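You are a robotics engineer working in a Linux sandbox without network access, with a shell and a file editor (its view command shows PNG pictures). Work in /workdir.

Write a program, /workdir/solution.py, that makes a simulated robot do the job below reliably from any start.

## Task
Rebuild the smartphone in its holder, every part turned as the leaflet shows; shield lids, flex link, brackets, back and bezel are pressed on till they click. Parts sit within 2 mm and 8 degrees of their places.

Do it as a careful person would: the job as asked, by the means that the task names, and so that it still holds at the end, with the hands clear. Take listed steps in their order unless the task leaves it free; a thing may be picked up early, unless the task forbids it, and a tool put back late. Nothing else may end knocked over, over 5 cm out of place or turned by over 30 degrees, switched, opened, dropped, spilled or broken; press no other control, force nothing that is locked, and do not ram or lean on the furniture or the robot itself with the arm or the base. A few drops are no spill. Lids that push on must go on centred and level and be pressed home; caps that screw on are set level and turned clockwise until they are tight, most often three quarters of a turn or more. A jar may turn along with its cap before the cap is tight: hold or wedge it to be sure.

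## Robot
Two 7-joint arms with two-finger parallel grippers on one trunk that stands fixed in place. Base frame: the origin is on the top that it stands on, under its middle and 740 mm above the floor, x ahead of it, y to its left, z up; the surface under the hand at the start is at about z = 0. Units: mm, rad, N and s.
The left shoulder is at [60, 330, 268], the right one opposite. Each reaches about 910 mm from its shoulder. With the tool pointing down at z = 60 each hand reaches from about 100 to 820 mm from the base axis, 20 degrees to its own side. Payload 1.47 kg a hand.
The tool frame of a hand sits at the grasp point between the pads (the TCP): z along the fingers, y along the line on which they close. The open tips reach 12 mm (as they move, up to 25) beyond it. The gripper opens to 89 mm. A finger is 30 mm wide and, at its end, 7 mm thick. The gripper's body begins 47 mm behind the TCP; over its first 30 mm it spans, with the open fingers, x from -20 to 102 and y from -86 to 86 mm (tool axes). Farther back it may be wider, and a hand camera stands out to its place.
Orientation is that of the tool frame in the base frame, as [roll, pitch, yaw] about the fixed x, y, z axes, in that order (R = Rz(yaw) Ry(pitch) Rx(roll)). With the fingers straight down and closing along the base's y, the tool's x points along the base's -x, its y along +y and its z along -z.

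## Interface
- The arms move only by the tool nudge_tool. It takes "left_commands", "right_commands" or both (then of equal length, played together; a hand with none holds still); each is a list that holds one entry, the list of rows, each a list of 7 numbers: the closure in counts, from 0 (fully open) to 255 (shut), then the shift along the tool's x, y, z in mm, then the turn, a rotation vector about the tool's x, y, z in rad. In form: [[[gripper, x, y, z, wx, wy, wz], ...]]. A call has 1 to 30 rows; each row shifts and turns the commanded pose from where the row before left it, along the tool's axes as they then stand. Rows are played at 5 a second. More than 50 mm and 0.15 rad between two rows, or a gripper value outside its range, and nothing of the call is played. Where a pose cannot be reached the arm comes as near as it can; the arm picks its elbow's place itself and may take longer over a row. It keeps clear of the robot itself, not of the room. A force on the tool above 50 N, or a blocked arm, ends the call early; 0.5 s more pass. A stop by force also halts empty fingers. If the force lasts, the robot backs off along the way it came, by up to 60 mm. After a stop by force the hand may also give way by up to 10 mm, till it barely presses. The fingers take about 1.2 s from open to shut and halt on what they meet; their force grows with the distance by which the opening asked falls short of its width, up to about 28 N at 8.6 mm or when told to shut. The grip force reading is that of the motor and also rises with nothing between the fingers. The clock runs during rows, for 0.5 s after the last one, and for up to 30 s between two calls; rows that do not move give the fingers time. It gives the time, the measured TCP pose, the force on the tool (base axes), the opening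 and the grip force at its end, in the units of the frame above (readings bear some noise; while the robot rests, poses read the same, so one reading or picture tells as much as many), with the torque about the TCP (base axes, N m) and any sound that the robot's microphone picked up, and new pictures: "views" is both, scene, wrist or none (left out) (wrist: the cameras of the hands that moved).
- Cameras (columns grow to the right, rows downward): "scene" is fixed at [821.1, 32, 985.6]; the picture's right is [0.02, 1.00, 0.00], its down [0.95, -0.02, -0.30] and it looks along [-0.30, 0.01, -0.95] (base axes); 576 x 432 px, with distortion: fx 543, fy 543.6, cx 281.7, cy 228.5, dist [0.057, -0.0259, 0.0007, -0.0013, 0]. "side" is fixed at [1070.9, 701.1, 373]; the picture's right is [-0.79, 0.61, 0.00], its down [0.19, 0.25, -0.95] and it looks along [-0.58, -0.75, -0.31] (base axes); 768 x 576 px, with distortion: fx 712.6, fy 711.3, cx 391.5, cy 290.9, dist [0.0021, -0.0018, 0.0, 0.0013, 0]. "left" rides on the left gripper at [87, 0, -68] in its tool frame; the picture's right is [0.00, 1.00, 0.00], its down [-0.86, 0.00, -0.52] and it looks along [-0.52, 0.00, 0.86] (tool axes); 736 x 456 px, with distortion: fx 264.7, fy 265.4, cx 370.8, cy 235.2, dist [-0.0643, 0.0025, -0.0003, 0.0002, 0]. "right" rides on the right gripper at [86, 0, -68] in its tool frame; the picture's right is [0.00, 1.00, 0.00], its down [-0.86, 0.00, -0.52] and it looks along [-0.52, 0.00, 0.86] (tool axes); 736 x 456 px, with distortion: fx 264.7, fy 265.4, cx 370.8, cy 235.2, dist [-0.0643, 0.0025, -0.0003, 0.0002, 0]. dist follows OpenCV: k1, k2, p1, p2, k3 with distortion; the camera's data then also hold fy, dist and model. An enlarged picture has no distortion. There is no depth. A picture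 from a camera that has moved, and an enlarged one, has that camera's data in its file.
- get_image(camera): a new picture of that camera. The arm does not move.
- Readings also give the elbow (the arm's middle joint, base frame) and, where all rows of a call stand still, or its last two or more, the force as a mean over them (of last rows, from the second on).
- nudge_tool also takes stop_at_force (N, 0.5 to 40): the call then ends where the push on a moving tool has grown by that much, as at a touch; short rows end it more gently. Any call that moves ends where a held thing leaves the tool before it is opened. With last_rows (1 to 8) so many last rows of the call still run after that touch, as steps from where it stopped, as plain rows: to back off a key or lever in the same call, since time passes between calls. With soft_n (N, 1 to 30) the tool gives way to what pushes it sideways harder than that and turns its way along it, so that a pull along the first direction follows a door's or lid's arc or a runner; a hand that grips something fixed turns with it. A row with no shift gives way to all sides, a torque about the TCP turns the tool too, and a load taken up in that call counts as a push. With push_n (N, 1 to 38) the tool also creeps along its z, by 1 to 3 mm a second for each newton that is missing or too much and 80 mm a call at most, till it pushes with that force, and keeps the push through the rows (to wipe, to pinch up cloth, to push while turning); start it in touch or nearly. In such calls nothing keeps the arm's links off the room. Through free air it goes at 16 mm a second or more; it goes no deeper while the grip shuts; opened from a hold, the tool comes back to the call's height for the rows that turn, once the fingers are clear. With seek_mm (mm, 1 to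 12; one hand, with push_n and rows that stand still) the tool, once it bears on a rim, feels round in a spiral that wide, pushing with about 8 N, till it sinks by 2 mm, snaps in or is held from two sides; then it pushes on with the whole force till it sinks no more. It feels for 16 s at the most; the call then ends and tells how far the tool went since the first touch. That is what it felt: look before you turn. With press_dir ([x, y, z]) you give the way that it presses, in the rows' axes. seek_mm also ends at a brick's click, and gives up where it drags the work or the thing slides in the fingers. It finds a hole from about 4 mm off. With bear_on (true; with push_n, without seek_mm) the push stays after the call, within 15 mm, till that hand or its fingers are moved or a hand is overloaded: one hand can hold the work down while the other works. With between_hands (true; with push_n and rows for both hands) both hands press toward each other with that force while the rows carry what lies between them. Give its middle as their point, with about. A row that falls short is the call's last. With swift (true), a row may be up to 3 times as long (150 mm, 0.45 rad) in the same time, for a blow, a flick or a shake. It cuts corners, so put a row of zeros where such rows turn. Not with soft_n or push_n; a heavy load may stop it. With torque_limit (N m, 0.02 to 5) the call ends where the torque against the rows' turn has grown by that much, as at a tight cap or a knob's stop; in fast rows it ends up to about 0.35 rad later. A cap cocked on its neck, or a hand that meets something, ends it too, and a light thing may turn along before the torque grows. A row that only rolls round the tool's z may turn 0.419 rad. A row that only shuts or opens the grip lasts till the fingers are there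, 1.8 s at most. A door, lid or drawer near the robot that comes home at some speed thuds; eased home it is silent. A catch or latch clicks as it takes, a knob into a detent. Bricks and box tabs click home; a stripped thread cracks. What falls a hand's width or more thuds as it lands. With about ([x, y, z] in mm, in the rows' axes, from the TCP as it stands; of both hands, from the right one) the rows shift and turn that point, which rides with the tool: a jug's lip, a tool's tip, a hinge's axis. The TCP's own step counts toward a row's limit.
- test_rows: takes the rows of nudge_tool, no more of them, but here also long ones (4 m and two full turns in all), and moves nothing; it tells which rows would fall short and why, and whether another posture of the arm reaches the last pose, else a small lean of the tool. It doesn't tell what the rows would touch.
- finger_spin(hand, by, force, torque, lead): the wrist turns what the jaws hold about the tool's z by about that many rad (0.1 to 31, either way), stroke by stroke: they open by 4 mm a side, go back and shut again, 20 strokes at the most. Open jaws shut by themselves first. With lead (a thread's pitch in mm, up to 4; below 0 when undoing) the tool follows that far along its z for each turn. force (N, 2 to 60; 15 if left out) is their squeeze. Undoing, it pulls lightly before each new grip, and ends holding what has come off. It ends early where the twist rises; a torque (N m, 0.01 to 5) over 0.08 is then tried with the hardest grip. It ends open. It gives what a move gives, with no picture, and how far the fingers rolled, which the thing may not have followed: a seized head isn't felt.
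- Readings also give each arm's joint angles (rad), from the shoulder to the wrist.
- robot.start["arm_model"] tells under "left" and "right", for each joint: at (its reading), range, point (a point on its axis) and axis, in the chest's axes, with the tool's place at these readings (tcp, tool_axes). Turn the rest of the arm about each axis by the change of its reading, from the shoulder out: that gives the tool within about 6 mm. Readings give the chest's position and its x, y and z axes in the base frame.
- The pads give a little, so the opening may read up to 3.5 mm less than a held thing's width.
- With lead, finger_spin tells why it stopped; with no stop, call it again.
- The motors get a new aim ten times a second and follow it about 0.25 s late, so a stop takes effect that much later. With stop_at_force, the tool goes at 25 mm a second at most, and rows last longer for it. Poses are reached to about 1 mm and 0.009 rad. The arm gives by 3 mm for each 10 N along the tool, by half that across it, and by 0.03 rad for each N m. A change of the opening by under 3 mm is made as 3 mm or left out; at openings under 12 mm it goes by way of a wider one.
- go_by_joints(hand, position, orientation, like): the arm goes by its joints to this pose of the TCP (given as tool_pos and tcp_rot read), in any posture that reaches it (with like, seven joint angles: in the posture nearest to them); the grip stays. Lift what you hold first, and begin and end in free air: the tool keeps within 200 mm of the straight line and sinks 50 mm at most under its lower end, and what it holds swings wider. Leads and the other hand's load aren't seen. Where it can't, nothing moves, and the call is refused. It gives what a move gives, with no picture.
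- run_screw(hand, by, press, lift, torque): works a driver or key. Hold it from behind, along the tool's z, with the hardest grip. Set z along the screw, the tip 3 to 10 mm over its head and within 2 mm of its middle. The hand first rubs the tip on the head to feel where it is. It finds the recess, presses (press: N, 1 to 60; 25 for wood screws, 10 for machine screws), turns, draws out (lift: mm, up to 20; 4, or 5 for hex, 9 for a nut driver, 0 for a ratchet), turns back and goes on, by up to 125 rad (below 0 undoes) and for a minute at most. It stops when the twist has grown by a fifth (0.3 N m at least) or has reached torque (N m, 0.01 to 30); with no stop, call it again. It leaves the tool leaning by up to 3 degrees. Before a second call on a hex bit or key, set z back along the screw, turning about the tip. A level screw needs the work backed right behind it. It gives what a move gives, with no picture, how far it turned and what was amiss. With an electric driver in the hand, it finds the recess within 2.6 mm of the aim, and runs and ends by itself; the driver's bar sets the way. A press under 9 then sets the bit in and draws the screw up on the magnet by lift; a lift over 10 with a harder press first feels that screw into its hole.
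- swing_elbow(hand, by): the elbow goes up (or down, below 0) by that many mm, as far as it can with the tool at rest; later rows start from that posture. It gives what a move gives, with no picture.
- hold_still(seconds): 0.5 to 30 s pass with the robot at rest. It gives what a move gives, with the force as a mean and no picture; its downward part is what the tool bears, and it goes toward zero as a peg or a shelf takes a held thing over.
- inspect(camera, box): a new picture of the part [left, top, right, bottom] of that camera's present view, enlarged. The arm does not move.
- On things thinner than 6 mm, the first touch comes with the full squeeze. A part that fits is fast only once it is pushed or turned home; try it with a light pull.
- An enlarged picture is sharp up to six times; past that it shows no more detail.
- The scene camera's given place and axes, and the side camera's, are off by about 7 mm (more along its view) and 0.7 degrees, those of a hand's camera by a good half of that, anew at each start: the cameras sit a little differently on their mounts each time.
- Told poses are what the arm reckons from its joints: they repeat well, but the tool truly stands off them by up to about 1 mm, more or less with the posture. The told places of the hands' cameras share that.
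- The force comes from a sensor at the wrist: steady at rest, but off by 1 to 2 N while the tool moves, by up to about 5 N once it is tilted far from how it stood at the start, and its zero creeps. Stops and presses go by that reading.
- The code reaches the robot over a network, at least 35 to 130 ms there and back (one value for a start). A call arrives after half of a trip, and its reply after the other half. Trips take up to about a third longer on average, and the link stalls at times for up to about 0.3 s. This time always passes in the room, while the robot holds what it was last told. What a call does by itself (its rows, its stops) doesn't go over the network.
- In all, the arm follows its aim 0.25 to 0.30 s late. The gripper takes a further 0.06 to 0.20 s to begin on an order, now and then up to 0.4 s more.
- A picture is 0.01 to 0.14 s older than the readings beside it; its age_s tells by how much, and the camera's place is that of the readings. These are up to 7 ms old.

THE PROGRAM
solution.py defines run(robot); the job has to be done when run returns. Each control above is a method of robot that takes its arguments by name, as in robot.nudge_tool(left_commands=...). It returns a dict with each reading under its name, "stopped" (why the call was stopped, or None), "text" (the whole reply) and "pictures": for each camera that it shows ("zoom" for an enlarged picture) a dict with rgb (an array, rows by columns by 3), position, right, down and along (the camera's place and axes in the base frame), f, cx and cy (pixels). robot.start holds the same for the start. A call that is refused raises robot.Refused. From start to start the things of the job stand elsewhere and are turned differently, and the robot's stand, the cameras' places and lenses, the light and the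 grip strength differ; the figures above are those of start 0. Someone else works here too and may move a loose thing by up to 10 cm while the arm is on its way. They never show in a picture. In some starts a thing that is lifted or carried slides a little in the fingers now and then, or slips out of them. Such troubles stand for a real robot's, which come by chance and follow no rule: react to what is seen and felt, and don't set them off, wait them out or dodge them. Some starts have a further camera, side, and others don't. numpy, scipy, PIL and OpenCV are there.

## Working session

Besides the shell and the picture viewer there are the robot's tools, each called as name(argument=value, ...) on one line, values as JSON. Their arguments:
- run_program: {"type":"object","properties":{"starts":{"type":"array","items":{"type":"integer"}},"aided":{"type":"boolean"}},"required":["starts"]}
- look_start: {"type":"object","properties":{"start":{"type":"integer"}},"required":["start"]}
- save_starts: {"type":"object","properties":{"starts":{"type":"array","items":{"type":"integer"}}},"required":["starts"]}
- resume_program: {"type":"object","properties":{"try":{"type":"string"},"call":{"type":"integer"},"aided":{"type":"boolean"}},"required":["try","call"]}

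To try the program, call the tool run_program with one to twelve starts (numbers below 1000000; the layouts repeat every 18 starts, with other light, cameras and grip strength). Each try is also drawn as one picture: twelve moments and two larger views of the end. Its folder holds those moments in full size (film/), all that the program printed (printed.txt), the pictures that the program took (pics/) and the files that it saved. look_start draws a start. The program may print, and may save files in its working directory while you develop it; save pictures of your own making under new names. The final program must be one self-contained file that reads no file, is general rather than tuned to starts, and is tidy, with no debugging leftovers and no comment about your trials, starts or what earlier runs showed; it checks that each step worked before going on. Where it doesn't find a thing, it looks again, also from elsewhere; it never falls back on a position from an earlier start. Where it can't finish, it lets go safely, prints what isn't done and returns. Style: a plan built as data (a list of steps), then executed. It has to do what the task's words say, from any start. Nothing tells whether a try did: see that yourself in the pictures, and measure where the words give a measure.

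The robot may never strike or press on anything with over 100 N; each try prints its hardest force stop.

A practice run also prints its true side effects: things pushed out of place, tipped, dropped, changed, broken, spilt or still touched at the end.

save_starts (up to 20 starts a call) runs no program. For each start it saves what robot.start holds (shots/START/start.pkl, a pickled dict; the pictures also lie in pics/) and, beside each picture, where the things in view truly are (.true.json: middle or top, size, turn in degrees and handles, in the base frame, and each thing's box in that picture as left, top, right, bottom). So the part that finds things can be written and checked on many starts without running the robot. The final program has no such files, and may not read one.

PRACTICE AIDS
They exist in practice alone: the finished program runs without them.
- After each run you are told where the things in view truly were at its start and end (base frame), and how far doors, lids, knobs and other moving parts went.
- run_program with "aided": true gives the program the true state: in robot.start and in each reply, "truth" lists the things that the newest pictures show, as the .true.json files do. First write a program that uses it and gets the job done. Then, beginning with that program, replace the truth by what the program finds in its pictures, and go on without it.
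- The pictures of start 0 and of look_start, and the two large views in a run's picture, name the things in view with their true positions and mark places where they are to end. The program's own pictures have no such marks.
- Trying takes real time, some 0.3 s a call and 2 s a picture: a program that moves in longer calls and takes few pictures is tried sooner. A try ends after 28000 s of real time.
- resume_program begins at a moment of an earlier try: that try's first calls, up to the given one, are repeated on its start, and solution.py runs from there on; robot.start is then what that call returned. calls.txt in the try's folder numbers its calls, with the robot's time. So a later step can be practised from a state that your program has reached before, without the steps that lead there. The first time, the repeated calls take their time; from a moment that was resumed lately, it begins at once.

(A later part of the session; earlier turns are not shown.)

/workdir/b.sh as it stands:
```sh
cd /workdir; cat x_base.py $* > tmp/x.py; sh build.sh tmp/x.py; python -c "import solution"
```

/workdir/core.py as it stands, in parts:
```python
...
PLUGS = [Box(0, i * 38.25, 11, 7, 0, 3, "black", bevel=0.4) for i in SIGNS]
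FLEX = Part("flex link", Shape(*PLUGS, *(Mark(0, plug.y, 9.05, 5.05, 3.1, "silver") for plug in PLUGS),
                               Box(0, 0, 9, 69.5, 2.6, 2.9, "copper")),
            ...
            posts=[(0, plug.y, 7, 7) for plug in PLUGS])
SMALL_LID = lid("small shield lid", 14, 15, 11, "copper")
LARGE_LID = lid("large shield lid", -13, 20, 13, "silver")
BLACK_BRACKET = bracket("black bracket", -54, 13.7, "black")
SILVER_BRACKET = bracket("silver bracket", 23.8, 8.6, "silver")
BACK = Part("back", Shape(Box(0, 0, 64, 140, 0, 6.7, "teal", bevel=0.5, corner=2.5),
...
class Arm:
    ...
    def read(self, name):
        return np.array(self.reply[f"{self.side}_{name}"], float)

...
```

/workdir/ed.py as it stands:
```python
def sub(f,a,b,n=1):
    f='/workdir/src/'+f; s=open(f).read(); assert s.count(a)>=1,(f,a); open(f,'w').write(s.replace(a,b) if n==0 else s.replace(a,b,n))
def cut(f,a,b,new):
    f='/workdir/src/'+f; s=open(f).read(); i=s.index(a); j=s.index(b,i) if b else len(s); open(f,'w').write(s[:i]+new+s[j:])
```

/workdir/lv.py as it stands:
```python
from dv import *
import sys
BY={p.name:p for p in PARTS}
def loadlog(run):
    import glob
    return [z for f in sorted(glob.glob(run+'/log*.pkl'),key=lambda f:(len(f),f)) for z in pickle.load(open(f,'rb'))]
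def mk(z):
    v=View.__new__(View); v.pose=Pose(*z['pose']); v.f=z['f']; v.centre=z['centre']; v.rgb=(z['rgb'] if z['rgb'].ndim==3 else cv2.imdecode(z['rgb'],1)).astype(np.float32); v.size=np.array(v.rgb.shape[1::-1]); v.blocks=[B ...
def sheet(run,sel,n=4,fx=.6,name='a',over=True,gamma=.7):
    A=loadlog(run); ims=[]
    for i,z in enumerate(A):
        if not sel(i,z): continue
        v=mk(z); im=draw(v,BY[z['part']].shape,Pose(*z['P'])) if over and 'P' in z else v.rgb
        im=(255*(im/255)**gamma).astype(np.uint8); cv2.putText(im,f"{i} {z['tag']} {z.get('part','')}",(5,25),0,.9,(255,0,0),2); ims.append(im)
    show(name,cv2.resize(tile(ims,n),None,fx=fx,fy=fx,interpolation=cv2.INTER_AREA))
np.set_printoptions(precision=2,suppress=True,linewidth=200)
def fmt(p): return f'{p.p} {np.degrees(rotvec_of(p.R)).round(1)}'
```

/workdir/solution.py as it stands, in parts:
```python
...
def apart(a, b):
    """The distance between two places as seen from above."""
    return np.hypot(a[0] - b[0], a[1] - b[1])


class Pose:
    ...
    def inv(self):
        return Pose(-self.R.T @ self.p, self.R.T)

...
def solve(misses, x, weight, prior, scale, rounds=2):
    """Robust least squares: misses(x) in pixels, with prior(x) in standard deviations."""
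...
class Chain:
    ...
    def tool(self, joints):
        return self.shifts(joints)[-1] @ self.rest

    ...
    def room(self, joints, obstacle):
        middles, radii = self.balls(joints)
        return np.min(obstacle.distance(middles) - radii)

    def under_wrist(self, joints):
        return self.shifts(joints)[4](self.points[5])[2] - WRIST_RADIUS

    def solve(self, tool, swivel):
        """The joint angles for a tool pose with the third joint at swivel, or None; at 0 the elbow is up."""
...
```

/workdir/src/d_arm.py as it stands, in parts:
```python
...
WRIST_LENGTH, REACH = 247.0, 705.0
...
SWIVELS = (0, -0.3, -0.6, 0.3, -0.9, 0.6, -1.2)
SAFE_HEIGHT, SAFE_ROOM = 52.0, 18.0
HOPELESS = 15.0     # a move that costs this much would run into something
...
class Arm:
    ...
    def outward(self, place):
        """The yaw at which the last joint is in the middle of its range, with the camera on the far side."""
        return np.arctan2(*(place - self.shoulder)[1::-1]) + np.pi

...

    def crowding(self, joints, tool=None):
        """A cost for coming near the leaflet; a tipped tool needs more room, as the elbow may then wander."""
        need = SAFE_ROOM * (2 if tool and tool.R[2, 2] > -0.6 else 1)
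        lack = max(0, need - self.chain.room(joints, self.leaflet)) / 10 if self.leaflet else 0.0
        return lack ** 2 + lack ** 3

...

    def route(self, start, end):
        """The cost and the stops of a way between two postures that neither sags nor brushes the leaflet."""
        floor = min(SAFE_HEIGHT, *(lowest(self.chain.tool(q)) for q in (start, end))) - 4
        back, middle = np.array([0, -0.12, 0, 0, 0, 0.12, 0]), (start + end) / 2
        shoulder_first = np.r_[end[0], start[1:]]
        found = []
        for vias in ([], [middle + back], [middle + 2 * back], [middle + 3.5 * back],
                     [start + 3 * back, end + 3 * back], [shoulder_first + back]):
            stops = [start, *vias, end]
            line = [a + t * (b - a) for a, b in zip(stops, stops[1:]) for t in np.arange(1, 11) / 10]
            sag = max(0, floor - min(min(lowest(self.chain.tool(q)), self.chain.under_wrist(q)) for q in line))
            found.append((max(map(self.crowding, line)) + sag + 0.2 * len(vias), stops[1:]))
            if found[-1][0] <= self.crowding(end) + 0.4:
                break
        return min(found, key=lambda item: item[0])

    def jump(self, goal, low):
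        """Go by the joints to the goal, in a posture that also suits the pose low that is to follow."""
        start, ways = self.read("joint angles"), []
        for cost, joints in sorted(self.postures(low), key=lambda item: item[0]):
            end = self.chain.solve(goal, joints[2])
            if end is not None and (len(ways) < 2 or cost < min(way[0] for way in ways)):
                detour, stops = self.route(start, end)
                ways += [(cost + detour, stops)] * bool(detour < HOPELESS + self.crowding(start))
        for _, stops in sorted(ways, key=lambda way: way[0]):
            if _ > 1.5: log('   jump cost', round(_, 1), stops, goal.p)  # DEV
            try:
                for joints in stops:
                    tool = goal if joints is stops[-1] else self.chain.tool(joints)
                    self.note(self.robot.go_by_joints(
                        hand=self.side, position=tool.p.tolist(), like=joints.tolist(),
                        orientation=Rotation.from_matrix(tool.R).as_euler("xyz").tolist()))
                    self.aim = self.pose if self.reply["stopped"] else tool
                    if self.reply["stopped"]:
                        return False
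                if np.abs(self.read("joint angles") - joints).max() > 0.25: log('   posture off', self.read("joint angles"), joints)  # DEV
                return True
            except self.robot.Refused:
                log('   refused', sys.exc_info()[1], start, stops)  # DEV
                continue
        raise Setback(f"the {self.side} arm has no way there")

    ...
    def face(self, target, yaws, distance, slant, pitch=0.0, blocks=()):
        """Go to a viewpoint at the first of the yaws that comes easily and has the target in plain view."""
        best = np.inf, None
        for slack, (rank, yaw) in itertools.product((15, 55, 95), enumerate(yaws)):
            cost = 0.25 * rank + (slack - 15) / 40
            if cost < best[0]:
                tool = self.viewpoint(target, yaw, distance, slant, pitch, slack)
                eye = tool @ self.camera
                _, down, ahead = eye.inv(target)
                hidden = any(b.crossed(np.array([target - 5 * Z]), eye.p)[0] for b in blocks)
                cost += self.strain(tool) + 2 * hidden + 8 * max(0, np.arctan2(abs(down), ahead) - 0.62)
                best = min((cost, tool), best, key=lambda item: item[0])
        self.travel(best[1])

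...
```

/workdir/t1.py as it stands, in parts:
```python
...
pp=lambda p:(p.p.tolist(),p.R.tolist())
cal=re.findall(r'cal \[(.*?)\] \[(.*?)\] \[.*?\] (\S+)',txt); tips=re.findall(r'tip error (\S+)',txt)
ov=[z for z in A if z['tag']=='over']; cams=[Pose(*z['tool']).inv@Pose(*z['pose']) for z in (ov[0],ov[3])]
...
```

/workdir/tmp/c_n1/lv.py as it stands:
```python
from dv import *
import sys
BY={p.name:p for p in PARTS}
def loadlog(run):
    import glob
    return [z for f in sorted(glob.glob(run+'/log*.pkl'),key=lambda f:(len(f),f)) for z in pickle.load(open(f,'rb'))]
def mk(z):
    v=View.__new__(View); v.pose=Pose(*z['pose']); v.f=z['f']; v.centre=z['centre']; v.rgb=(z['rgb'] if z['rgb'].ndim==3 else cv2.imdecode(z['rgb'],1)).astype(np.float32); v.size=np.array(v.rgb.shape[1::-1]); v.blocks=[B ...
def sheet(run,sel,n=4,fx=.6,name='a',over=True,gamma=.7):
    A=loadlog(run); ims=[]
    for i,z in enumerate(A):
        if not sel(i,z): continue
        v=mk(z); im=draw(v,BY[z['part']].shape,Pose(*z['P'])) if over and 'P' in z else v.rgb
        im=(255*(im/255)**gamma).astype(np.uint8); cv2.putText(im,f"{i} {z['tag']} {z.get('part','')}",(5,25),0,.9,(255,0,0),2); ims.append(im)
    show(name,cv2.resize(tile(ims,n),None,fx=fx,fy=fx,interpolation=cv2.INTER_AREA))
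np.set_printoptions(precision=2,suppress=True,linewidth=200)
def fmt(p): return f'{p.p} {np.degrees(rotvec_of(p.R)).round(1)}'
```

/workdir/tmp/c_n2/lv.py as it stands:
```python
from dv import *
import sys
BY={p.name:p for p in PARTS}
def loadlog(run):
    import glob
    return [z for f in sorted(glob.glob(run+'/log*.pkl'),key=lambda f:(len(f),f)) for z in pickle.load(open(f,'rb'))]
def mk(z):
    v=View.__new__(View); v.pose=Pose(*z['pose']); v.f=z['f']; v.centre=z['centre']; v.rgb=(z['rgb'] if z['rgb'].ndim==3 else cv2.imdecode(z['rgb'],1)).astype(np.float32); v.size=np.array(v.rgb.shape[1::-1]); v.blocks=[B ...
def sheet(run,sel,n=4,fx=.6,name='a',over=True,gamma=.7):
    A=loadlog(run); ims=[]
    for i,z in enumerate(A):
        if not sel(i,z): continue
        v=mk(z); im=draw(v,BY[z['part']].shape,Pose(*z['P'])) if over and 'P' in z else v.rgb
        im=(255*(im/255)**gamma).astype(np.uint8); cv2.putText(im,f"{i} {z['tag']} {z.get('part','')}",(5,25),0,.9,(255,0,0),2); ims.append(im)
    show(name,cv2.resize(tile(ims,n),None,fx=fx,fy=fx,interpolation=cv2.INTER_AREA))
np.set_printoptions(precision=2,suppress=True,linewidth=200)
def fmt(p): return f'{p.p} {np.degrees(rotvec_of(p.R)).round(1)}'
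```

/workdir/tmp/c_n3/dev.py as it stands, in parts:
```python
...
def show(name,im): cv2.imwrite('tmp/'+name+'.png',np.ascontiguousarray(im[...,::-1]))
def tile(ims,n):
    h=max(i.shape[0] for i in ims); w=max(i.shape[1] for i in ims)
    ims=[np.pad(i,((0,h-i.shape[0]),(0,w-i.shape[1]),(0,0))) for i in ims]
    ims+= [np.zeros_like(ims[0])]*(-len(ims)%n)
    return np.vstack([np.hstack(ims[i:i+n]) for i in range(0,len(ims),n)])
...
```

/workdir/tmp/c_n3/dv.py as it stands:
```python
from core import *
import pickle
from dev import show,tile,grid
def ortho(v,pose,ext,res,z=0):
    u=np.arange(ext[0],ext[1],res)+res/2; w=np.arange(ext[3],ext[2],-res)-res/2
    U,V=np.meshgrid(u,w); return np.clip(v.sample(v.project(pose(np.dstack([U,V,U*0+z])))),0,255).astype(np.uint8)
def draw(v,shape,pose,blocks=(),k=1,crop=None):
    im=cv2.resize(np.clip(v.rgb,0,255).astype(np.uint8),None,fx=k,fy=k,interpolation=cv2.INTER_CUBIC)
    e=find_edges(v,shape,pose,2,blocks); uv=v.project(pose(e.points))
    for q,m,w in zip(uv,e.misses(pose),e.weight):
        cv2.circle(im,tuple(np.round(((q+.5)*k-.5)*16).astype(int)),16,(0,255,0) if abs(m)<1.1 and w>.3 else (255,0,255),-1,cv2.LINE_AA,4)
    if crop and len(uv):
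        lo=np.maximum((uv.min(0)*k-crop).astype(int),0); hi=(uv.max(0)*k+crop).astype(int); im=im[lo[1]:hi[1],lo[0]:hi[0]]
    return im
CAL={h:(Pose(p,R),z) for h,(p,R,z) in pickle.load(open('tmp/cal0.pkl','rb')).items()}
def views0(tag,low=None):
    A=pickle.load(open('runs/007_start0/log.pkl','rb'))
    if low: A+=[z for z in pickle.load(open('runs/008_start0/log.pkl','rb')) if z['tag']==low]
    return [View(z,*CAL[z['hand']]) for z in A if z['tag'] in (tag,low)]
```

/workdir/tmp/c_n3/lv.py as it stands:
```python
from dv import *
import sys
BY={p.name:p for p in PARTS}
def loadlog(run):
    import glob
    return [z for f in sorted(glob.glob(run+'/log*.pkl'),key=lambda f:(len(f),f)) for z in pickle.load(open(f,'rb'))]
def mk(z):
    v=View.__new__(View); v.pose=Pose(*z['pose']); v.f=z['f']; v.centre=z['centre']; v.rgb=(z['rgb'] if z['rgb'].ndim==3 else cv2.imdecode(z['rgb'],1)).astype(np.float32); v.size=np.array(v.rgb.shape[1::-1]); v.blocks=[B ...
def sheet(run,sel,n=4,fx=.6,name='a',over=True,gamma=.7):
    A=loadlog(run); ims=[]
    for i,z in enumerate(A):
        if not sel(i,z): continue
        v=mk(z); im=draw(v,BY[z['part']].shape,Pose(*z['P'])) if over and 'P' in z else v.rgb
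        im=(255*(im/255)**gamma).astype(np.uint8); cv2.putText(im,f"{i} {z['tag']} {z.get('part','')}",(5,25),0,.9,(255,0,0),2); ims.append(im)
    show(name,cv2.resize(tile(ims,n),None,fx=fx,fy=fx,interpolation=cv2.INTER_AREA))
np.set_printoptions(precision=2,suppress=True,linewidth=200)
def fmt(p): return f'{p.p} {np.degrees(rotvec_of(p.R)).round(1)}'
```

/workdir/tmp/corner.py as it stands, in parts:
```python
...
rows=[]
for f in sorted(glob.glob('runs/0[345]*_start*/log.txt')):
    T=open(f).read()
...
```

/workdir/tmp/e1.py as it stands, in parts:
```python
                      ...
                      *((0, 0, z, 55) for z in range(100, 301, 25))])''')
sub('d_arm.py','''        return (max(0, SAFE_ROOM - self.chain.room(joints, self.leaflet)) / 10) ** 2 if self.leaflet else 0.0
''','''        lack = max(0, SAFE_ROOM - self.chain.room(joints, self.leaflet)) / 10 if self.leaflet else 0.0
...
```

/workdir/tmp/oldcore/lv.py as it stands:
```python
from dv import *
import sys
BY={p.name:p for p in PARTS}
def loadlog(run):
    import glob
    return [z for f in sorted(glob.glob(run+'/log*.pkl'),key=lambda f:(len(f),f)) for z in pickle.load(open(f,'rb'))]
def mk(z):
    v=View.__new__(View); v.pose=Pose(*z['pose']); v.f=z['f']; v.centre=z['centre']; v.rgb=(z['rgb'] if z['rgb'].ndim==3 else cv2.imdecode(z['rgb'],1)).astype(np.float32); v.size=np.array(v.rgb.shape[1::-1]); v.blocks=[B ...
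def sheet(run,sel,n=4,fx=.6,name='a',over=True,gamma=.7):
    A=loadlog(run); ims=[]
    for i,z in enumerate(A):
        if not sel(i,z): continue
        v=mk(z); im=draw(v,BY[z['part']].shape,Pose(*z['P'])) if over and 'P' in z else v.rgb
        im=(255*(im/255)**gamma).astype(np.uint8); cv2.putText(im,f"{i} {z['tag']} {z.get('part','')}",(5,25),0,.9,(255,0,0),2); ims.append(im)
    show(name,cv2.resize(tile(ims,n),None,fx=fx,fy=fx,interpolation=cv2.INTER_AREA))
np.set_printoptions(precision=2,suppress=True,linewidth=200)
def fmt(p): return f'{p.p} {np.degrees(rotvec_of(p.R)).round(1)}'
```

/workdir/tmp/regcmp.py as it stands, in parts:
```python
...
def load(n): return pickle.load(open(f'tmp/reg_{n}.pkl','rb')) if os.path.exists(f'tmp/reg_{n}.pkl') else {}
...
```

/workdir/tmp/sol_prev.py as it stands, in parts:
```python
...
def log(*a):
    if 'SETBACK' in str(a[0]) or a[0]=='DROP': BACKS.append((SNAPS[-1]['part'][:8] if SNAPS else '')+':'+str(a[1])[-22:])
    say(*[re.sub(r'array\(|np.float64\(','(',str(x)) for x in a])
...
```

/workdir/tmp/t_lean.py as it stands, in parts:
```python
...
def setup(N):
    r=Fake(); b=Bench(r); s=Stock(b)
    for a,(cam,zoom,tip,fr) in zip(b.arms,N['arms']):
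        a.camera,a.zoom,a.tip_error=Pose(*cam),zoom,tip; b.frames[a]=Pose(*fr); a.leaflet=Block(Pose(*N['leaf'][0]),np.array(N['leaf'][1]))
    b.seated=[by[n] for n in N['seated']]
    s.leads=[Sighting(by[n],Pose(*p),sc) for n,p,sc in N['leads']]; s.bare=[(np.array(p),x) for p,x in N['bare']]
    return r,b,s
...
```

```bash
cd /workdir && cat > tmp/ends.py <<'E'
from lv import *
import glob,re
ims=[]
for run in sorted(glob.glob('runs/051_start*')):
    L=open(run+'/log.txt').read(); out=[]
    for n in ('small shield lid','large shield lid','flex link','black bracket','silver bracket','back','bezel'):
        ep=L.split('== '+n)[-1].split('\n== ')[0] if '== '+n in L else ''
        s=re.findall(r'seat '+n+r' \[(.*?)\] \[(.*?)\]',ep); p=re.findall(r'press ([-\d.]+) \[.*?([-\d.]+) *\] (\w+)',ep)
        out.append(f"{n[:7]} xy{np.abs(np.array(s[0][0].split(),float)[:2]).max():.1f} h{p[-1][0]} {p[-1][1]}N {'snap' if p[-1][2]=='True' else 'NOSNAP'}" if s and p else n[:7]+' -')
    print(run[-2:],' | '.join(out))
    A=loadlog(run); zs=[z for z in A if z['tag']=='after' and z['part']=='bezel']
    if zs:
        v=mk(zs[-2]); im=cv2.resize((255*(v.rgb/255)**.7).astype(np.uint8),None,fx=.55,fy=.55,interpolation=cv2.INTER_AREA); cv2.putText(im,run[-2:],(5,22),0,.8,(255,0,0),2); ims.append(im)
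show('a',tile(ims,4))
E
PYTHONPATH=$PYTHONPATH:. python tmp/ends.py
```

```text
78 small s xy0.7 h0.05 12.7N snap | large s xy0.7 h-0.27 12.5N snap | flex li xy0.2 h-0.1 9.3N snap | black b xy0.4 h-0.26 13.5N snap | silver  xy0.2 h-0.08 7.8N snap | back xy0.2 h0.24 25.8N snap | bezel xy0.2 h0.32 26.N snap
79 small s xy0.2 h0.06 14.5N snap | large s xy0.1 h0.01 12.7N snap | flex li xy0.2 h-0.05 8.5N snap | black b xy0.2 h-0.06 8.7N snap | silver  xy0.4 h0.05 12.N snap | back xy0.3 h-0.27 23.5N snap | bezel xy0.3 h-0.07 14.5N snap
80 small s xy0.7 h-0.07 15.8N snap | large s xy0.3 h0.0 25.8N snap | flex li xy0.1 h-0.11 11.6N snap | black b xy0.1 h0.1 10.3N snap | silver  xy0.3 h-0.03 12.1N snap | back xy0.4 h-0.12 23.3N snap | bezel xy0.2 h0.19 25.8N snap
81 small s xy0.8 h0.1 13.9N snap | large s xy0.4 h0.01 17.8N snap | flex li xy0.2 h-0.13 7.3N snap | black b xy0.4 h-0.16 9.6N snap | silver  xy0.1 h0.07 8.1N snap | back xy0.2 h0.16 25.5N snap | bezel xy0.3 h1.15 19.N snap
82 small s xy0.5 h-0.03 14.7N snap | large s xy0.6 h0.19 27.2N snap | flex li xy0.1 h0.18 10.9N snap | black b xy0.3 h0.16 8.9N snap | silver  xy0.1 h0.05 11.3N snap | back xy0.3 h0.29 23.9N snap | bezel xy0.5 h0.01 14.7N snap
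83 small s xy0.1 h0.08 6.9N snap | large s xy0.4 h0.06 25.N snap | flex li xy0.2 h-0.18 8.2N snap | black b xy0.2 h-0.1 10.9N snap | silver  xy0.3 h-0.04 14.5N snap | back xy0.3 h0.22 28.3N snap | bezel xy0.1 h-0.04 19.6N snap
84 small s xy0.2 h-0.12 10.6N snap | large s xy0.1 h0.01 21.3N snap | flex li xy0.2 h-0.16 11.2N snap | black b xy0.2 h0.08 12.5N snap | silver  xy0.3 h-0.03 8.5N snap | back xy0.2 h0.14 23.N snap | bezel xy0.2 h0.18 20.9N snap
85 small s xy0.1 h-0.34 14.3N snap | large s xy0.3 h0.04 26.2N snap | flex li xy0.1 h0.03 10.4N snap | black b xy0.5 h-0.07 10.7N snap | silver  xy0.1 h0.19 8.7N snap | back xy0.1 h0.22 29.8N snap | bezel xy0.1 h-0.0 16.8N snap
86 small s - | large s - | flex li - | black b - | silver  - | back - | bezel -
87 small s xy0.1 h-0.2 16.2N snap | large s xy0.5 h-0.13 15.7N snap | flex li xy0.1 h0.09 8.2N snap | black b xy0.3 h0.27 7.9N snap | silver  xy0.0 h-0.04 15.1N snap | back xy0.1 h-0.06 26.1N snap | bezel xy0.2 h-0.04 18.3N snap
88 small s xy0.1 h-0.14 13.6N snap | large s xy0.4 h-0.08 20.N snap | flex li xy0.2 h-0.14 14.2N snap | black b xy0.5 h-0.17 13.4N snap | silver  xy0.1 h0.06 9.5N snap | back xy0.3 h0.09 23.1N snap | bezel xy0.2 h-0.02 26.1N snap
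89 small s xy0.2 h0.06 7.7N snap | large s xy0.5 h0.04 22.2N snap | flex li xy0.2 h0.09 4.7N snap | black b xy0.3 h0.14 9.2N snap | silver  xy0.2 h0.11 15.1N snap | back xy0.2 h0.29 25.2N snap | bezel xy0.1 h0.09 19.7N snap
```

View /workdir/tmp/a.png

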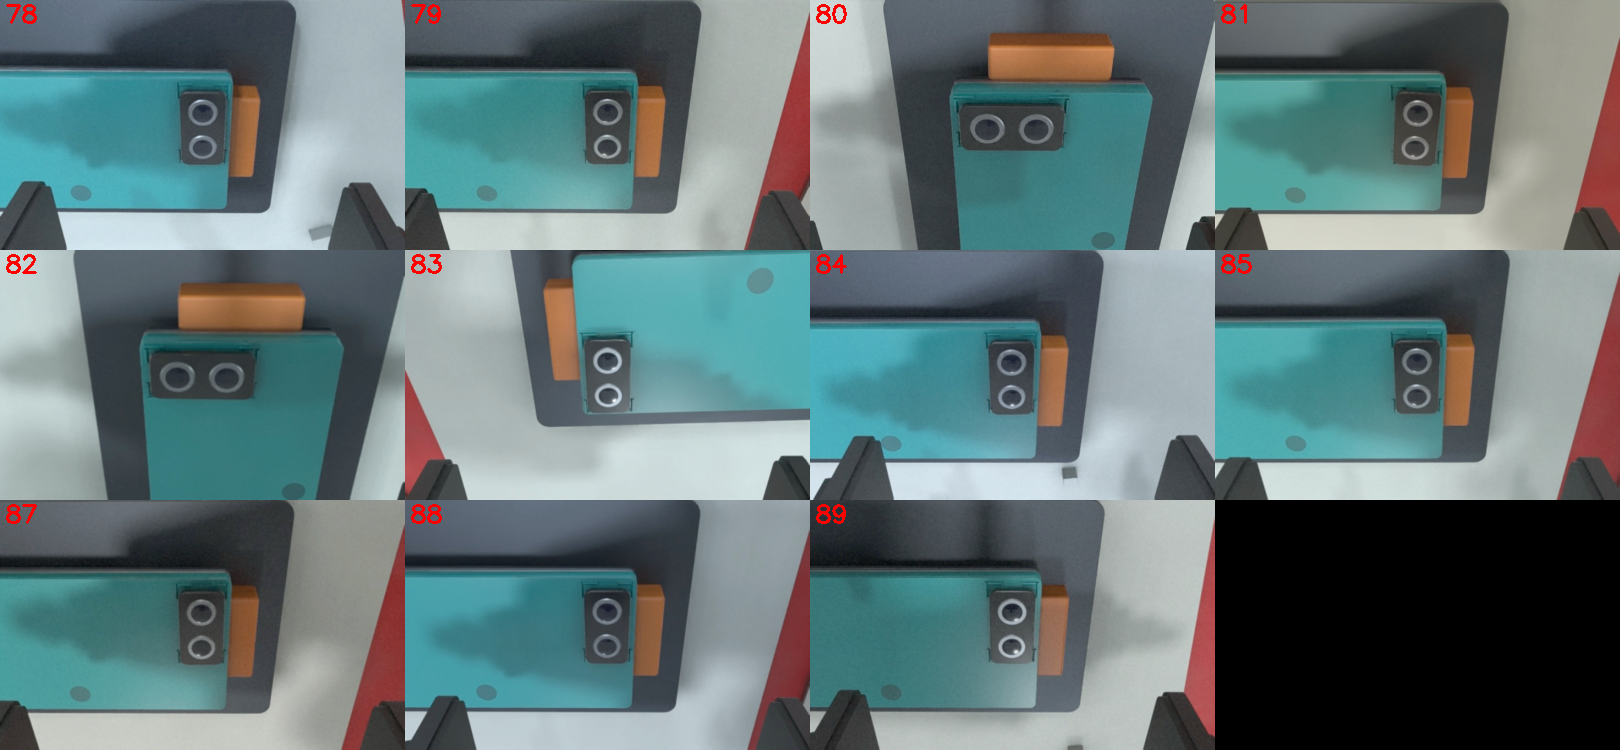

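View /workdir/runs/052_start90/film.png

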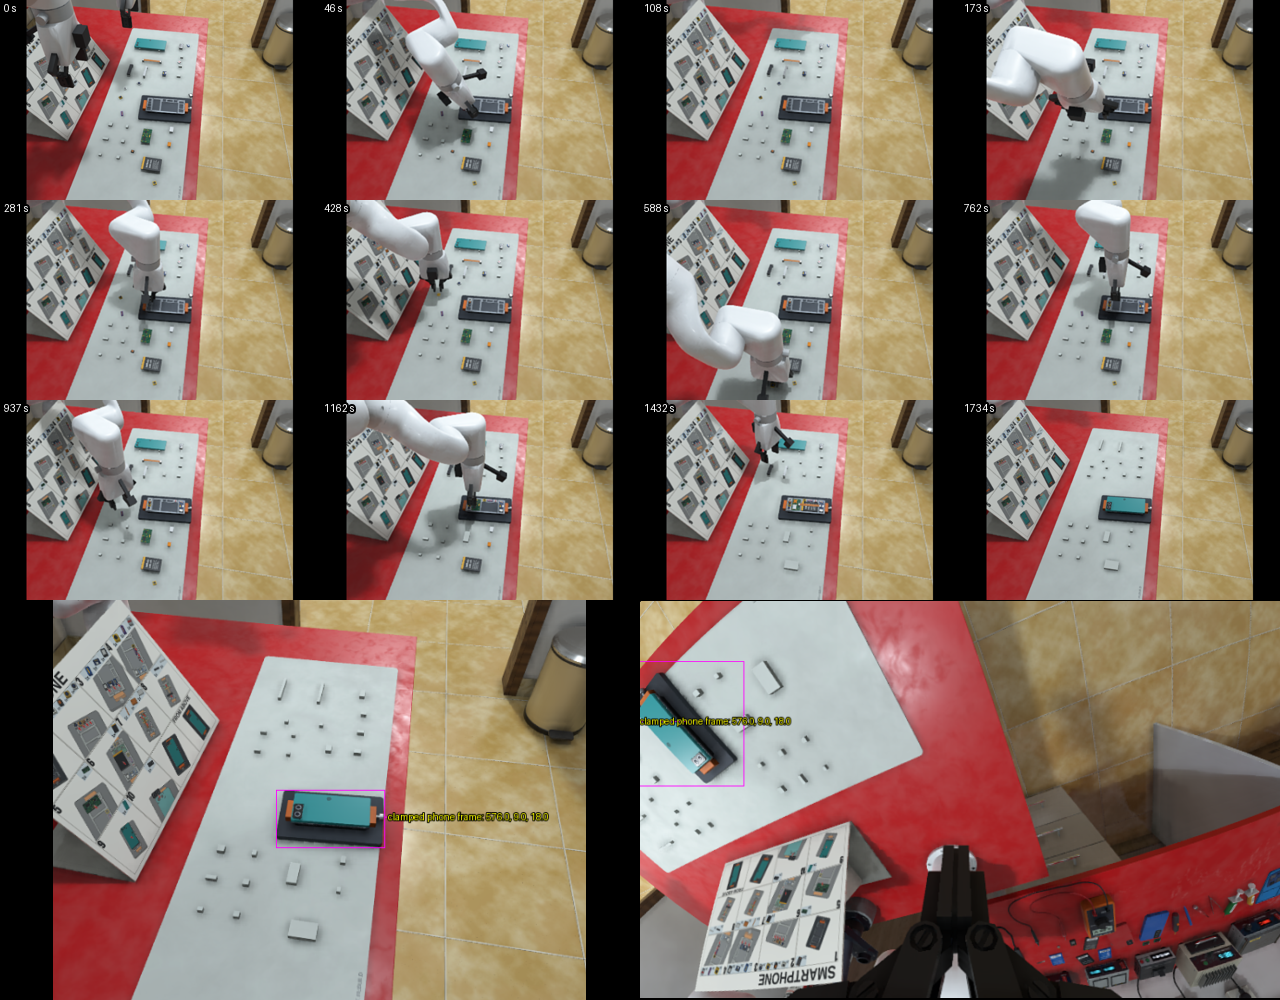

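```bash
cd /workdir && sed -n '/== back/,$p' runs/051_start81/log.txt | grep -v "steer\|resight\|  frame" | cut -c1-200; grep -h "     press" runs/049_start*/log.txt runs/041_start*/log.txt runs/051_start*/log.txt | awk '$NF=="True" && $2>0.6' ; for s in 84 88; do echo; grep -n "^==\|survey\|comb" runs/051_start$s/log.txt | cut -c1-60 | tr '\n' ';' | cut -c1-2200; done
```

```text
== back 1418.7
[249][250]  close back [454.93 321.33  16.13] [('back', ([455.69, 320.98,  16.66]), 0, (0.87), 0.0)]
 choose left costs [0.09, -3.91] 0.8 w 64 tool [ 0.    0.   21.59] [ 127.3 -127.3   -0. ] seat True lift 0.0 -inf tips False
[251][252]  refit [-0.3  -0.77  0.  ] 0.99
  touch True 0.45 [-1.2  0.6  2.3]
  depth error 0.27
[253]  refit [ 0.52 -0.14 -0.  ] 0.85
  shut 64.0 16.5 [-0.2  0.   0.1]
  held [-0.48  0.03  0.42] [ 0.   -0.   -0.17] 0.96 64.0
[254]  held [-0.01 -0.05 -0.07] [-0.11 -0.16 -0.03] 0.95 64.0
     force 2.6
     down [-0.06  0.03  1.26] 0.14 eased [0.04 0.13 1.36]
[258]  seat back [ 0.07 -0.24  1.34] [-0.1  0.2 -0.1] 1.03 0.83
     touch 1.27 [-0.1  0.   2.1]
      TEXT 1484.7 heard: snap
     press 0.16 [-3.7  3.3 25.5] True 
== bezel 1485.8
[259][260]  close bezel [595.25 331.19  13.48] [('bezel', ([595.62, 330.48,  14.16]), 0, (0.66), 0.0)]
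[261]  close bezel [595.25 331.19  13.48] [('bezel', ([595.56, 330.47,  14.13]), 0, (0.72), 0.0)]
 choose left costs [0.18, -0.82] 1.9 w 17 tool [ 0.    0.   24.46] [  0. 180.   0.] seat True lift 1.9 -inf tips False
[262][263]  refit [-0.07 -0.16 -0.  ] 0.94
  touch True 0.29 [-1.4  0.1  2.4]
  depth error -0.45
[264]  refit [ 0.03 -0.31 -0.  ] 0.99
  shut 16.8 15.9 [-0.3  0.3 -0.2]
  held [-0.19 -0.03  0.  ] [-0.03  0.32 -0.17] 0.93 16.8
[265]  held [0.04 0.04 0.  ] [ 0.14  0.35 -0.1 ] 0.91 16.8
     force 1.5
     down [-0.35 -0.02  1.77] 0.38 eased [-0.23  0.16  1.87]
     seen [-0.6  -0.21  1.85] 0.63
     force 0.0
     down [ 0.82 -1.26  3.94] 1.32 eased [ 0.82 -1.26  3.94]
[269]  seat bezel [-0.26 -0.17  0.75] [-0.9 -0.4 -3.7] 1.24 0.7
     touch 1.34 [-0.2 -0.2  2.7]
      TEXT 1568.8 heard: snap
     press 1.15 [-2.7  2.4 19. ] True 
     press 1.15 [-2.7  2.4 19. ] True 

14:[2]survey 110 11 [('earpiece', ([300., 145.]), (0.9)), (';15:[8]survey 330 23 [('headphone', ([549., 439.]), (0.99)), ;17:[14]survey 550 34 [('headphone', ([549., 439.]), (0.99)),;30:[21]survey -110 51 [('antenna', ([316., -52.]), (0.92)), ;32:[28]survey -330 63 [('fingerpri', ([ 379., -238.]), (0.94;34:[33]survey -550 79 [];35:== earpiece 219.3;58:== front camera 284.1;93:== wide camera 332.5;116:== main camera 373.5;125:== main camera 405.8;154:== charging board 457.8;192:== headphone jack 513.7;229:== ringer 563.1;239:== ringer 645.2;278:== vibration unit 700.6;305:== antenna 759.8;334:== fingerprint sensor 809.4;376:== main board 871.1;448:== battery 958.0;505:== small shield lid 1025.3;535:== large shield lid 1086.1;570:== flex link 1159.9;623:== black bracket 1234.3;672:== silver bracket 1321.0;674:[226]survey -188.87705348063426 73 [];680:[248]comb [499.28  78.21   4.02] [(([518.,  89.,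  19.]),;697:[267]survey -110 71 [];737:== back 1721.4;761:== bezel 1784.8;

14:[2]survey 110 11 [('antenna', ([373.,  15.]), (0.97)), (';15:[7]survey 330 23 [('headphone', ([663., 314.]), (0.99)), ;16:[12]survey 550 29 [('back', ([455., 470.]), (0.87)), ('be;28:[16]survey -110 41 [('fingerpri', ([ 382., -128.]), (0.97;30:[22]survey -330 48 [];31:[26]survey -550 62 [];32:== earpiece 206.8;95:== front camera 290.7;145:== wide camera 348.1;184:== main camera 404.9;225:== charging board 459.6;266:== headphone jack 509.0;277:== headphone jack 539.0;278:[92]comb [541.77 168.43   4.26] [(([603., 237.,   7.]), ;290:== headphone jack 615.2;320:== ringer 658.8;358:== vibration unit 714.2;368:[132]survey -49.19540345356711 51 [('antenna', ([373.,  ;374:== vibration unit 898.6;376:[146]survey 361.0904716872059 55 [('silver br', ([465., ;383:[169]comb [485.19 150.16   4.26] [(([544., 129.,  18.]),;396:== vibration unit 1263.3;424:== antenna 1311.6;451:== fingerprint sensor 1358.4;487:== main board 1416.8;540:== battery 1482.7;583:== small shield lid 1535.4;617:== large shield lid 1597.5;654:== flex link 1662.0;695:== black bracket 1728.5;727:== silver bracket 1803.5;773:== back 1886.8;797:== bezel 1950.0;
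```

```bash
cd /workdir && sed -n '672,712p' runs/051_start84/log.txt | grep -v "steer\|resight\|  frame" | cut -c1-210; echo; sed -n '358,400p' runs/051_start88/log.txt | cut -c1-230
```

```text
== silver bracket 1321.0
[223][224][225]  close silver bracket [ 512.04 -188.88   15.55] [('silver br', ([ 522.91, -202.27,   10.92]), 0, (0.29), 0.0)]
[226]survey -188.87705348063426 73 []
[233][234][235]  close silver bracket [564.28 130.81  16.46] [('silver br', ([557.44, 134.03,   8.  ]), 0, (0.24), 0.0)]
[236][237][238]  close silver bracket [273.29 187.84  16.26] []
[239][240][241]  close silver bracket [710.99 160.22  15.88] [('silver br', ([698.81, 156.08,  15.05]), 113, (0.03), 0.0)]
[242][243][244]  close silver bracket [710.95 263.65  15.78] [('silver br', ([726.38, 257.33,  22.45]), 133, (0.06), 0.0)]
[245][246][247]  close silver bracket [717.04 430.75  15.6 ] [('silver br', ([700.43, 432.15,  22.58]), 13, (0.12), 0.0)]
[248]comb [499.28  78.21   4.02] [(([518.,  89.,  19.]), 20, (0.65), 0.0), (([521.,  87.,  36.]), 39, (0.6), 0.0), (([516.,  87.,  34.]), 0, (0.6), 0.0), (([566.,  76.,  18.]), 0, (0.56), 0.0), (([521.,  87.,  
[249][250][251]  close silver bracket [716.48  -7.45  15.59] [('silver br', ([713.68,  31.16,  16.85]), 99, (0.09), 0.0)]
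   jump cost 4.0 [([ 0.37,  0.65, -0.46,  1.44,  0.35,  1.21,  0.4 ]), ([ 0.26,  0.84, -0.9 ,  1.49,  0.69,  1.15, -0.38])] [636.16 555.34 108.66]
      TEXT 1523.3 the left upper arm leant on something, up to 9 N
      TEXT 1524.5 the left upper arm leant on something, up to 5 N
[252]      TEXT 1526.8 the left upper arm leant on something, up to 8 N
[253]   jump cost 2.2 [([ 0.31,  0.8 , -0.9 ,  1.58,  0.68,  1.1 , -1.58])] [623.76 544.39 102.34]
[254]  close silver bracket [717.71 592.6   15.35] []
[255][256][257]  close silver bracket [270.47 -87.05  15.83] []
[258][259][260]  close silver bracket [ 377.02 -599.39   15.75] [('silver br', ([ 362.8 , -560.75,    5.18]), 0, (0.12), 0.0)]
   jump cost 3.1 [([ 0.29,  0.87, -0.9 ,  1.43,  0.7 ,  1.18, -0.37])] [654.95 532.05 109.37]
      TEXT 1593.8 the left upper arm leant on something, up to 12 N
      TEXT 1595.0 the left upper arm leant on something, up to 7 N
[261]   jump cost 2.4 [([ 0.33,  0.8 , -0.9 ,  1.58,  0.68,  1.1 ,  0.4 ])] [628.82 531.73 103.06]
      TEXT 1597.0 the left upper arm leant on something, up to 6 N
[262][263]  close silver bracket [738.11 565.56  16.06] [('silver br', ([767.51, 569.05,  14.52]), 0, (0.25), 0.0)]
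[264][265][266]  close silver bracket [ 605.25 -579.47   15.82] [('silver br', ([ 582.27, -556.12,    3.28]), 22, (0.1), 0.0)]
[267]survey -110 71 []
[274][275][276]  close silver bracket [418.12 185.92  16.03] [('silver br', ([415.06, 189.73,  15.73]), 0, (0.83), 0.0)]
 choose left costs [0.0, -4.0] 0.91 w 59.4 tool [ 0.    6.   22.39] [ 127.3 -127.3   -0. ] seat True lift 0.6 -inf tips False
[277][278]  refit [ 0.44 -0.4  -0.  ] 0.72
  touch True 3.95 [-0.4  0.7  2.8]
  depth error 0.42
[279]  refit [-0.23 -0.01  0.  ] 0.94
  shut 59.7 15.8 [0.4 0.  0.2]
  held [-0.19  0.09 -0.  ] [ 0.02  0.94 -0.08] 0.9 59.7
[280]  held [-0.08 -0.19 -0.  ] [0.11 0.7  0.05] 0.87 59.7

== vibration unit 714.2
[120][121]  close vibration unit [454.12 -49.2    9.29] []
[122]  close vibration unit [454.12 -49.2    9.29] [('vibration', ([454.87, -50.6 ,   8.83]), 127, (0.38), (0.0))]
[123][124]  close vibration unit [ 659.57 -276.77    6.13] [('vibration', ([ 662.23, -271.78,    1.84]), 0, (0.29), 0.0), ('silver br', ([ 638.86, -295.65,    2.58]), 0, (0.12), 0.0)]
[125]  close vibration unit [ 659.57 -276.77    6.13] [('silver br', ([ 665.23, -265.97,    5.33]), 47, (0.34), 0.0)]
[126][127]  close vibration unit [ 453.74 -110.04    6.21] []
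[128]  close vibration unit [ 453.74 -110.04    6.21] [('vibration', ([ 455.2 , -110.29,    7.21]), 128, (0.51), (0.25))]
[129][130]  close vibration unit [ 476.8  -462.34    6.62] []
[131]  close vibration unit [ 476.8  -462.34    6.62] []
   posture off [ 0.01  0.02  0.34  2.12  0.38  0.93 -1.44] [ 0.34  0.02  0.    2.11  0.39  0.93 -1.45]
[132]survey -49.19540345356711 51 [('antenna', ([373.,  15.]), (0.97)), ('small shi', ([610., -40.]), (0.94)), ('large shi', ([611.,  21.]), (0.9)), ('fingerpri', ([ 383., -128.]), (0.84)), ('main boar', ([530., -20.]), (0.78)), (
[138][139]  close vibration unit [ 662.4  -185.98    6.92] [('vibration', ([ 663.02, -181.51,    2.2 ]), 0, (0.36), 0.0)]
[140]  close vibration unit [ 662.4  -185.98    6.92] [('vibration', ([ 660.91, -194.12,    6.28]), 89, (0.51), 0.0), ('silver br', ([ 666.8 , -201.32,    7.64]), 84, (0.34), 0.0)]
 choose right costs [2.68] 0.5 w 10.0 tool [ 0.01 23.4  14.24] [ 69.7 -69.7  69. ] seat False lift 0.0 0.0 tips True
[141][142]  refit [ 2.1   0.05 -0.  ] 0.3
SETBACK it is no longer there
== vibration unit 898.6
[143][144][145]  close vibration unit [ 660.91 -194.12    6.28] [('vibration', ([ 662.27, -188.26,    9.27]), 109, (0.37), (0.0))]
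[146]survey 361.0904716872059 55 [('silver br', ([465., 290.]), (0.92)), ('back', ([455., 470.]), (0.87)), ('black bra', ([400., 290.]), (0.85)), ('flex link', ([480., 360.]), (0.73))]
[151][152][153]  close vibration unit [ 659.47 -255.9     6.03] [('silver br', ([ 664.93, -261.17,    4.23]), 33, (0.34), (0.0))]
[154][155][156]  close vibration unit [ 662.15 -205.17    7.43] [('vibration', ([ 662.3 , -193.96,    7.78]), 108, (0.41), (0.05))]
[157][158][159]  close vibration unit [454.56 -48.96   8.6 ] [('vibration', ([451.92, -50.32,   6.8 ]), 92, (0.41), (0.25))]
[160][161][162]  close vibration unit [ 659.53 -276.8     6.19] [('silver br', ([ 664.95, -263.4 ,    4.35]), 34, (0.37), (0.0))]
[163][164][165]  close vibration unit [ 453.9  -111.68    4.69] [('vibration', ([ 455.  , -109.75,    8.8 ]), 120, (0.5), (0.25))]
[166][167][168]  close vibration unit [ 476.8  -462.36    6.67] [('silver br', ([ 478.68, -479.61,    5.49]), 0, (0.21), (0.0))]
[169]comb [485.19 150.16   4.26] [(([544., 129.,  18.]), 128, (0.96), (0.0)), (([544., 129.,  18.]), 141, (0.95), (0.0)), (([543., 130.,  36.]), 180, (0.94), (0.0)), (([542., 130.,  36.]), 132, (0.93), (0.0)), (([542., 129.,  35.]
[170][171][172]  close vibration unit [543.99 129.16  17.79] [('vibration', ([530.99, 126.55,  14.68]), 90, (-0.08), (0.0))]
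[173][174][175]  close vibration unit [454.98   9.61   7.67] [('vibration', ([454.53,  10.3 ,  11.79]), 113, (0.41), (0.0))]
[176][177][178]  close vibration unit [ 662.38 -185.98    6.95] [('vibration', ([ 662.11, -193.66,    7.95]), 107, (0.41), (0.05))]
[179][180][181]  close vibration unit [ 659.32 -255.98    6.27] [('silver br', ([ 665.07, -263.16,    3.61]), 33, (0.35), (0.0))]
[182][183][184]  close vibration unit [438.6  369.73   7.24] [('vibration', ([438.67, 369.27,   8.56]), 44, (0.6), (0.0))]
 choose left costs [0.58] 0.58 w 13.0 tool [-9.21 -0.29 26.86] [ -0.3 136.4   0.8] seat False lift 0.0 0.0 tips False
[185][186]  refit [0.21 0.57 0.  ] 0.54
  touch True 1.02 [-0.7 -0.3  2.9]
  depth error 0.24
  shut 12.7 16.6 [ 0.  -0.1  0. ]
 aside 6.71 [379.09 376.02  33.34] [179.5  12.8   0. ] [ 0.  0. -0.]
  down True [ 0.21  0.18 -0.94] [-1.1 -0.3  3.2] [-0.14 -0.04 -0.01  2.77 -0.    0.41 -0.01]
== vibration unit 1263.3
[187][188]  close vibration unit [389.17 377.23   8.62] [('vibration', ([392.57, 378.03,   6.43]), 0, (0.8), 0.0)]
 choose left costs [0.0, -3.0] 1.13 w 10 tool [ 0.   10.5  26.32] [ 127.3 -127.3   -0. ] seat True lift 0.7 -inf tips False
[189][190]  refit [-0.11  0.04  0.  ] 1.0
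  touch True 0.23 [-0.8 -0.5  3. ]
```

```bash
cd /workdir && grep -c leant runs/051_start*/log.txt | tr '\n' ' '; cat > tmp/e.py <<'E'
from ed import *
sub('d_arm.py','itertools.product((15, 55, 95), enumerate(yaws))','itertools.product((15, 55, 95, 135), enumerate(yaws))')
sub('d_arm.py','''                cost += self.strain(tool) + 2 * hidden + 8 * max(0, np.arctan2(abs(down), ahead) - 0.62)''',
'''                cost += self.strain(tool, VIEWING_ROOM) + 2 * hidden + 8 * max(0, np.arctan2(abs(down), ahead) - 0.62)''')
sub('d_arm.py','SAFE_HEIGHT, SAFE_ROOM = 52.0, 18.0','SAFE_HEIGHT, SAFE_ROOM, VIEWING_ROOM = 52.0, 18.0, 27.0')
cut('d_arm.py','    def crowding','    def route','''    def crowding(self, joints, room=SAFE_ROOM):
        """A cost for coming nearer to the leaflet than room."""
        lack = max(0, room - self.chain.room(joints, self.leaflet)) / 10 if self.leaflet else 0.0
        return lack ** 2 + lack ** 3

    def postures(self, tool, room=SAFE_ROOM):
        """The joint angles that reach a tool pose on the arm's own side of the table, after their cost and crowding.

        A tipped tool needs more room, as the elbow may then wander.
        """
        stretch, wrist = self.stretch(tool), tool((0, 0, -WRIST_LENGTH))
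        own_side = tool.p[1] * self.sign > -220 and apart(wrist, self.shoulder * (1, -1, 1)) > 260
        for swivel in SWIVELS if stretch < 0 and own_side else ():
            joints = self.chain.solve(tool, swivel)
            if joints is not None and self.chain.under_wrist(joints) > SAFE_HEIGHT:
                crowding = self.crowding(joints, 2 * SAFE_ROOM if tool.R[2, 2] > -0.6 else room)
                effort = 0.3 * abs(swivel) + max(0, abs(joints[6]) - 2.1) ** 2 + max(0, stretch + 60) / 100
                yield crowding + effort, crowding, joints

    def strain(self, tool, room=SAFE_ROOM):
        """The cost of the best posture for a tool pose; it is infinite out of reach."""
        best = np.inf
        for cost, crowding, _ in self.postures(tool, room):
            best = min(best, cost)
            if not crowding:
                break
        return best

''')
sub('d_arm.py','for cost, joints in sorted(self.postures(low), key=lambda item: item[0]):','for cost, _, joints in sorted(self.postures(low), key=lambda item: item[0]):')
E
PYTHONPATH=$PYTHONPATH:. python tmp/e.py && sh b.sh x_none.py && python chk.py; grep -n "postures\|crowding" src/*.py | grep -v "^src/d_arm"; cat > tmp/t_face.py <<'E'
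exec(open('tmp/t_lean.py').read().split("if __name__")[0])
import glob,importlib.util
S.say=lambda *a,**k:None
for run in ('051_start84','049_start71','051_start88','051_start78','041_start57'):
    r,b,s=setup(pickle.load(open(f'runs/{run}/snaps.pkl','rb'))[0]); out=[]
    for a in b.arms:
        got=[]; a.travel=lambda t:got.append(t)
        for x in (290,400,520,620,680,720):
            for y in a.sign*np.array([-50,100,250,400,500,590]):
                p=np.array([x,y,8.])
                for slant,yaws in ((0,[0,.8,-.8,1.6,-1.6,2.4,-2.4]),(.55,[0,.8,-.8,1.6,-1.6]),(.55,[1.2,-1.2,.7,-.7])):
                    a.face(p,a.outward(p)+np.array(yaws),150+40*slant,slant); t=got[-1]
                    c=min(a.postures(t),key=lambda i:i[0],default=None)
                    q=(t@a.camera).inv(p)
                    out.append((a.chain.room(c[-1],a.leaflet) if c else -99,abs(q[1]/q[2]),abs(q[0]/q[2]),q[2],x,y,slant))
    o=np.array(out); print(run,'room<18:',(o[:,0]<18).sum(),'<12:',(o[:,0]<12).sum(),'of',len(o),'out of view',((o[:,1]>.8)|(o[:,2]>1.3)).sum(),'far',(o[:,3]>230).sum())
    print(o[np.argsort(o[:,0])[:3]].round(1).tolist())
E
PYTHONPATH=$PYTHONPATH:. python tmp/t_face.py; cp solution.py tmp/dev_new.py; echo OLD; cat old/src_0730/[a-y]_*.py x_base.py > solution.py; PYTHONPATH=$PYTHONPATH:. python tmp/t_face.py; cp old/tidy_0730.py solution.py
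```

```text
runs/051_start78/log.txt:0 runs/051_start79/log.txt:0 runs/051_start80/log.txt:0 runs/051_start81/log.txt:0 runs/051_start82/log.txt:0 runs/051_start83/log.txt:0 runs/051_start84/log.txt:6 runs/051_start85/log.txt:0 runs/051_start86/log.txt:0 runs/051_start87/log.txt:0 runs/051_start88/log.txt:0 runs/051_start89/log.txt:0 unknown attrs ['Refused', 'exc_info', 'go_by_joints', 'nudge_tool', 'process_time', 'sliding_window_view', 'stride_tricks', 'sub', 'time']
unused []
051_start84 room<18: 41 <12: 0 of 216 out of view 1 far 0
[[13.1, 0.1, 0.3, 162.6, 620.0, 590.0, 0.6], [13.4, 0.3, 0.0, 143.3, 620.0, 590.0, 0.6], [14.3, 0.0, 0.0, 172.0, 520.0, 590.0, 0.6]]
049_start71 room<18: 17 <12: 0 of 216 out of view 0 far 0
[[14.5, 0.0, 0.0, 172.0, 290.0, 250.0, 0.6], [15.4, 0.1, 0.2, 164.0, 680.0, 500.0, 0.6], [15.4, 0.0, 0.0, 172.0, 400.0, 590.0, 0.6]]
051_start88 room<18: 20 <12: 0 of 216 out of view 0 far 0
[[12.1, 0.0, 0.0, 172.0, 290.0, 400.0, 0.6], [12.4, 0.0, 0.0, 172.0, 290.0, 250.0, 0.6], [14.0, 0.0, 0.0, 172.0, 290.0, 250.0, 0.6]]
051_start78 room<18: 14 <12: 0 of 216 out of view 0 far 0
[[15.6, 0.0, 0.0, 172.0, 680.0, -500.0, 0.6], [15.7, 0.0, 0.0, 172.0, 400.0, -590.0, 0.6], [15.7, 0.0, 0.0, 172.0, 620.0, -500.0, 0.6]]
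041_start57 room<18: 56 <12: 31 of 216 out of view 0 far 0
[[-3.7, 0.1, 0.3, 161.7, 620.0, 590.0, 0.6], [-3.7, 0.2, 0.3, 152.0, 620.0, 590.0, 0.6], [-3.3, 0.0, 0.0, 172.0, 520.0, 590.0, 0.6]]
OLD
051_start84 room<18: 66 <12: 11 of 216 out of view 0 far 0
[[5.5, 0.0, 0.0, 172.0, 620.0, 590.0, 0.6], [5.9, 0.0, 0.0, 172.0, 620.0, 590.0, 0.6], [8.3, 0.6, 0.0, 128.0, 720.0, 590.0, 0.0]]
049_start71 room<18: 29 <12: 0 of 216 out of view 0 far 0
[[13.3, 0.0, 0.0, 172.0, 680.0, 500.0, 0.6], [13.3, 0.0, 0.0, 172.0, 680.0, 500.0, 0.6], [13.6, 0.1, 0.2, 164.9, 720.0, 500.0, 0.6]]
051_start88 room<18: 27 <12: 3 of 216 out of view 0 far 0
[[10.6, 0.0, 0.0, 172.0, 680.0, 500.0, 0.6], [11.6, 0.2, 0.0, 151.1, 720.0, 500.0, 0.6], [11.6, 0.0, 0.0, 172.0, 680.0, 500.0, 0.6]]
051_start78 room<18: 19 <12: 0 of 216 out of view 0 far 0
[[14.3, 0.0, 0.0, 172.0, 720.0, -500.0, 0.6], [14.6, 0.0, 0.0, 172.0, 720.0, -500.0, 0.6], [15.5, 0.1, 0.2, 166.4, 720.0, -590.0, 0.6]]
041_start57 room<18: 64 <12: 36 of 216 out of view 0 far 0
[[-10.6, 0.0, 0.1, 170.1, 620.0, 590.0, 0.6], [-10.6, 0.1, 0.0, 166.7, 620.0, 590.0, 0.6], [-10.0, 0.1, 0.4, 159.8, 680.0, 590.0, 0.6]]
```

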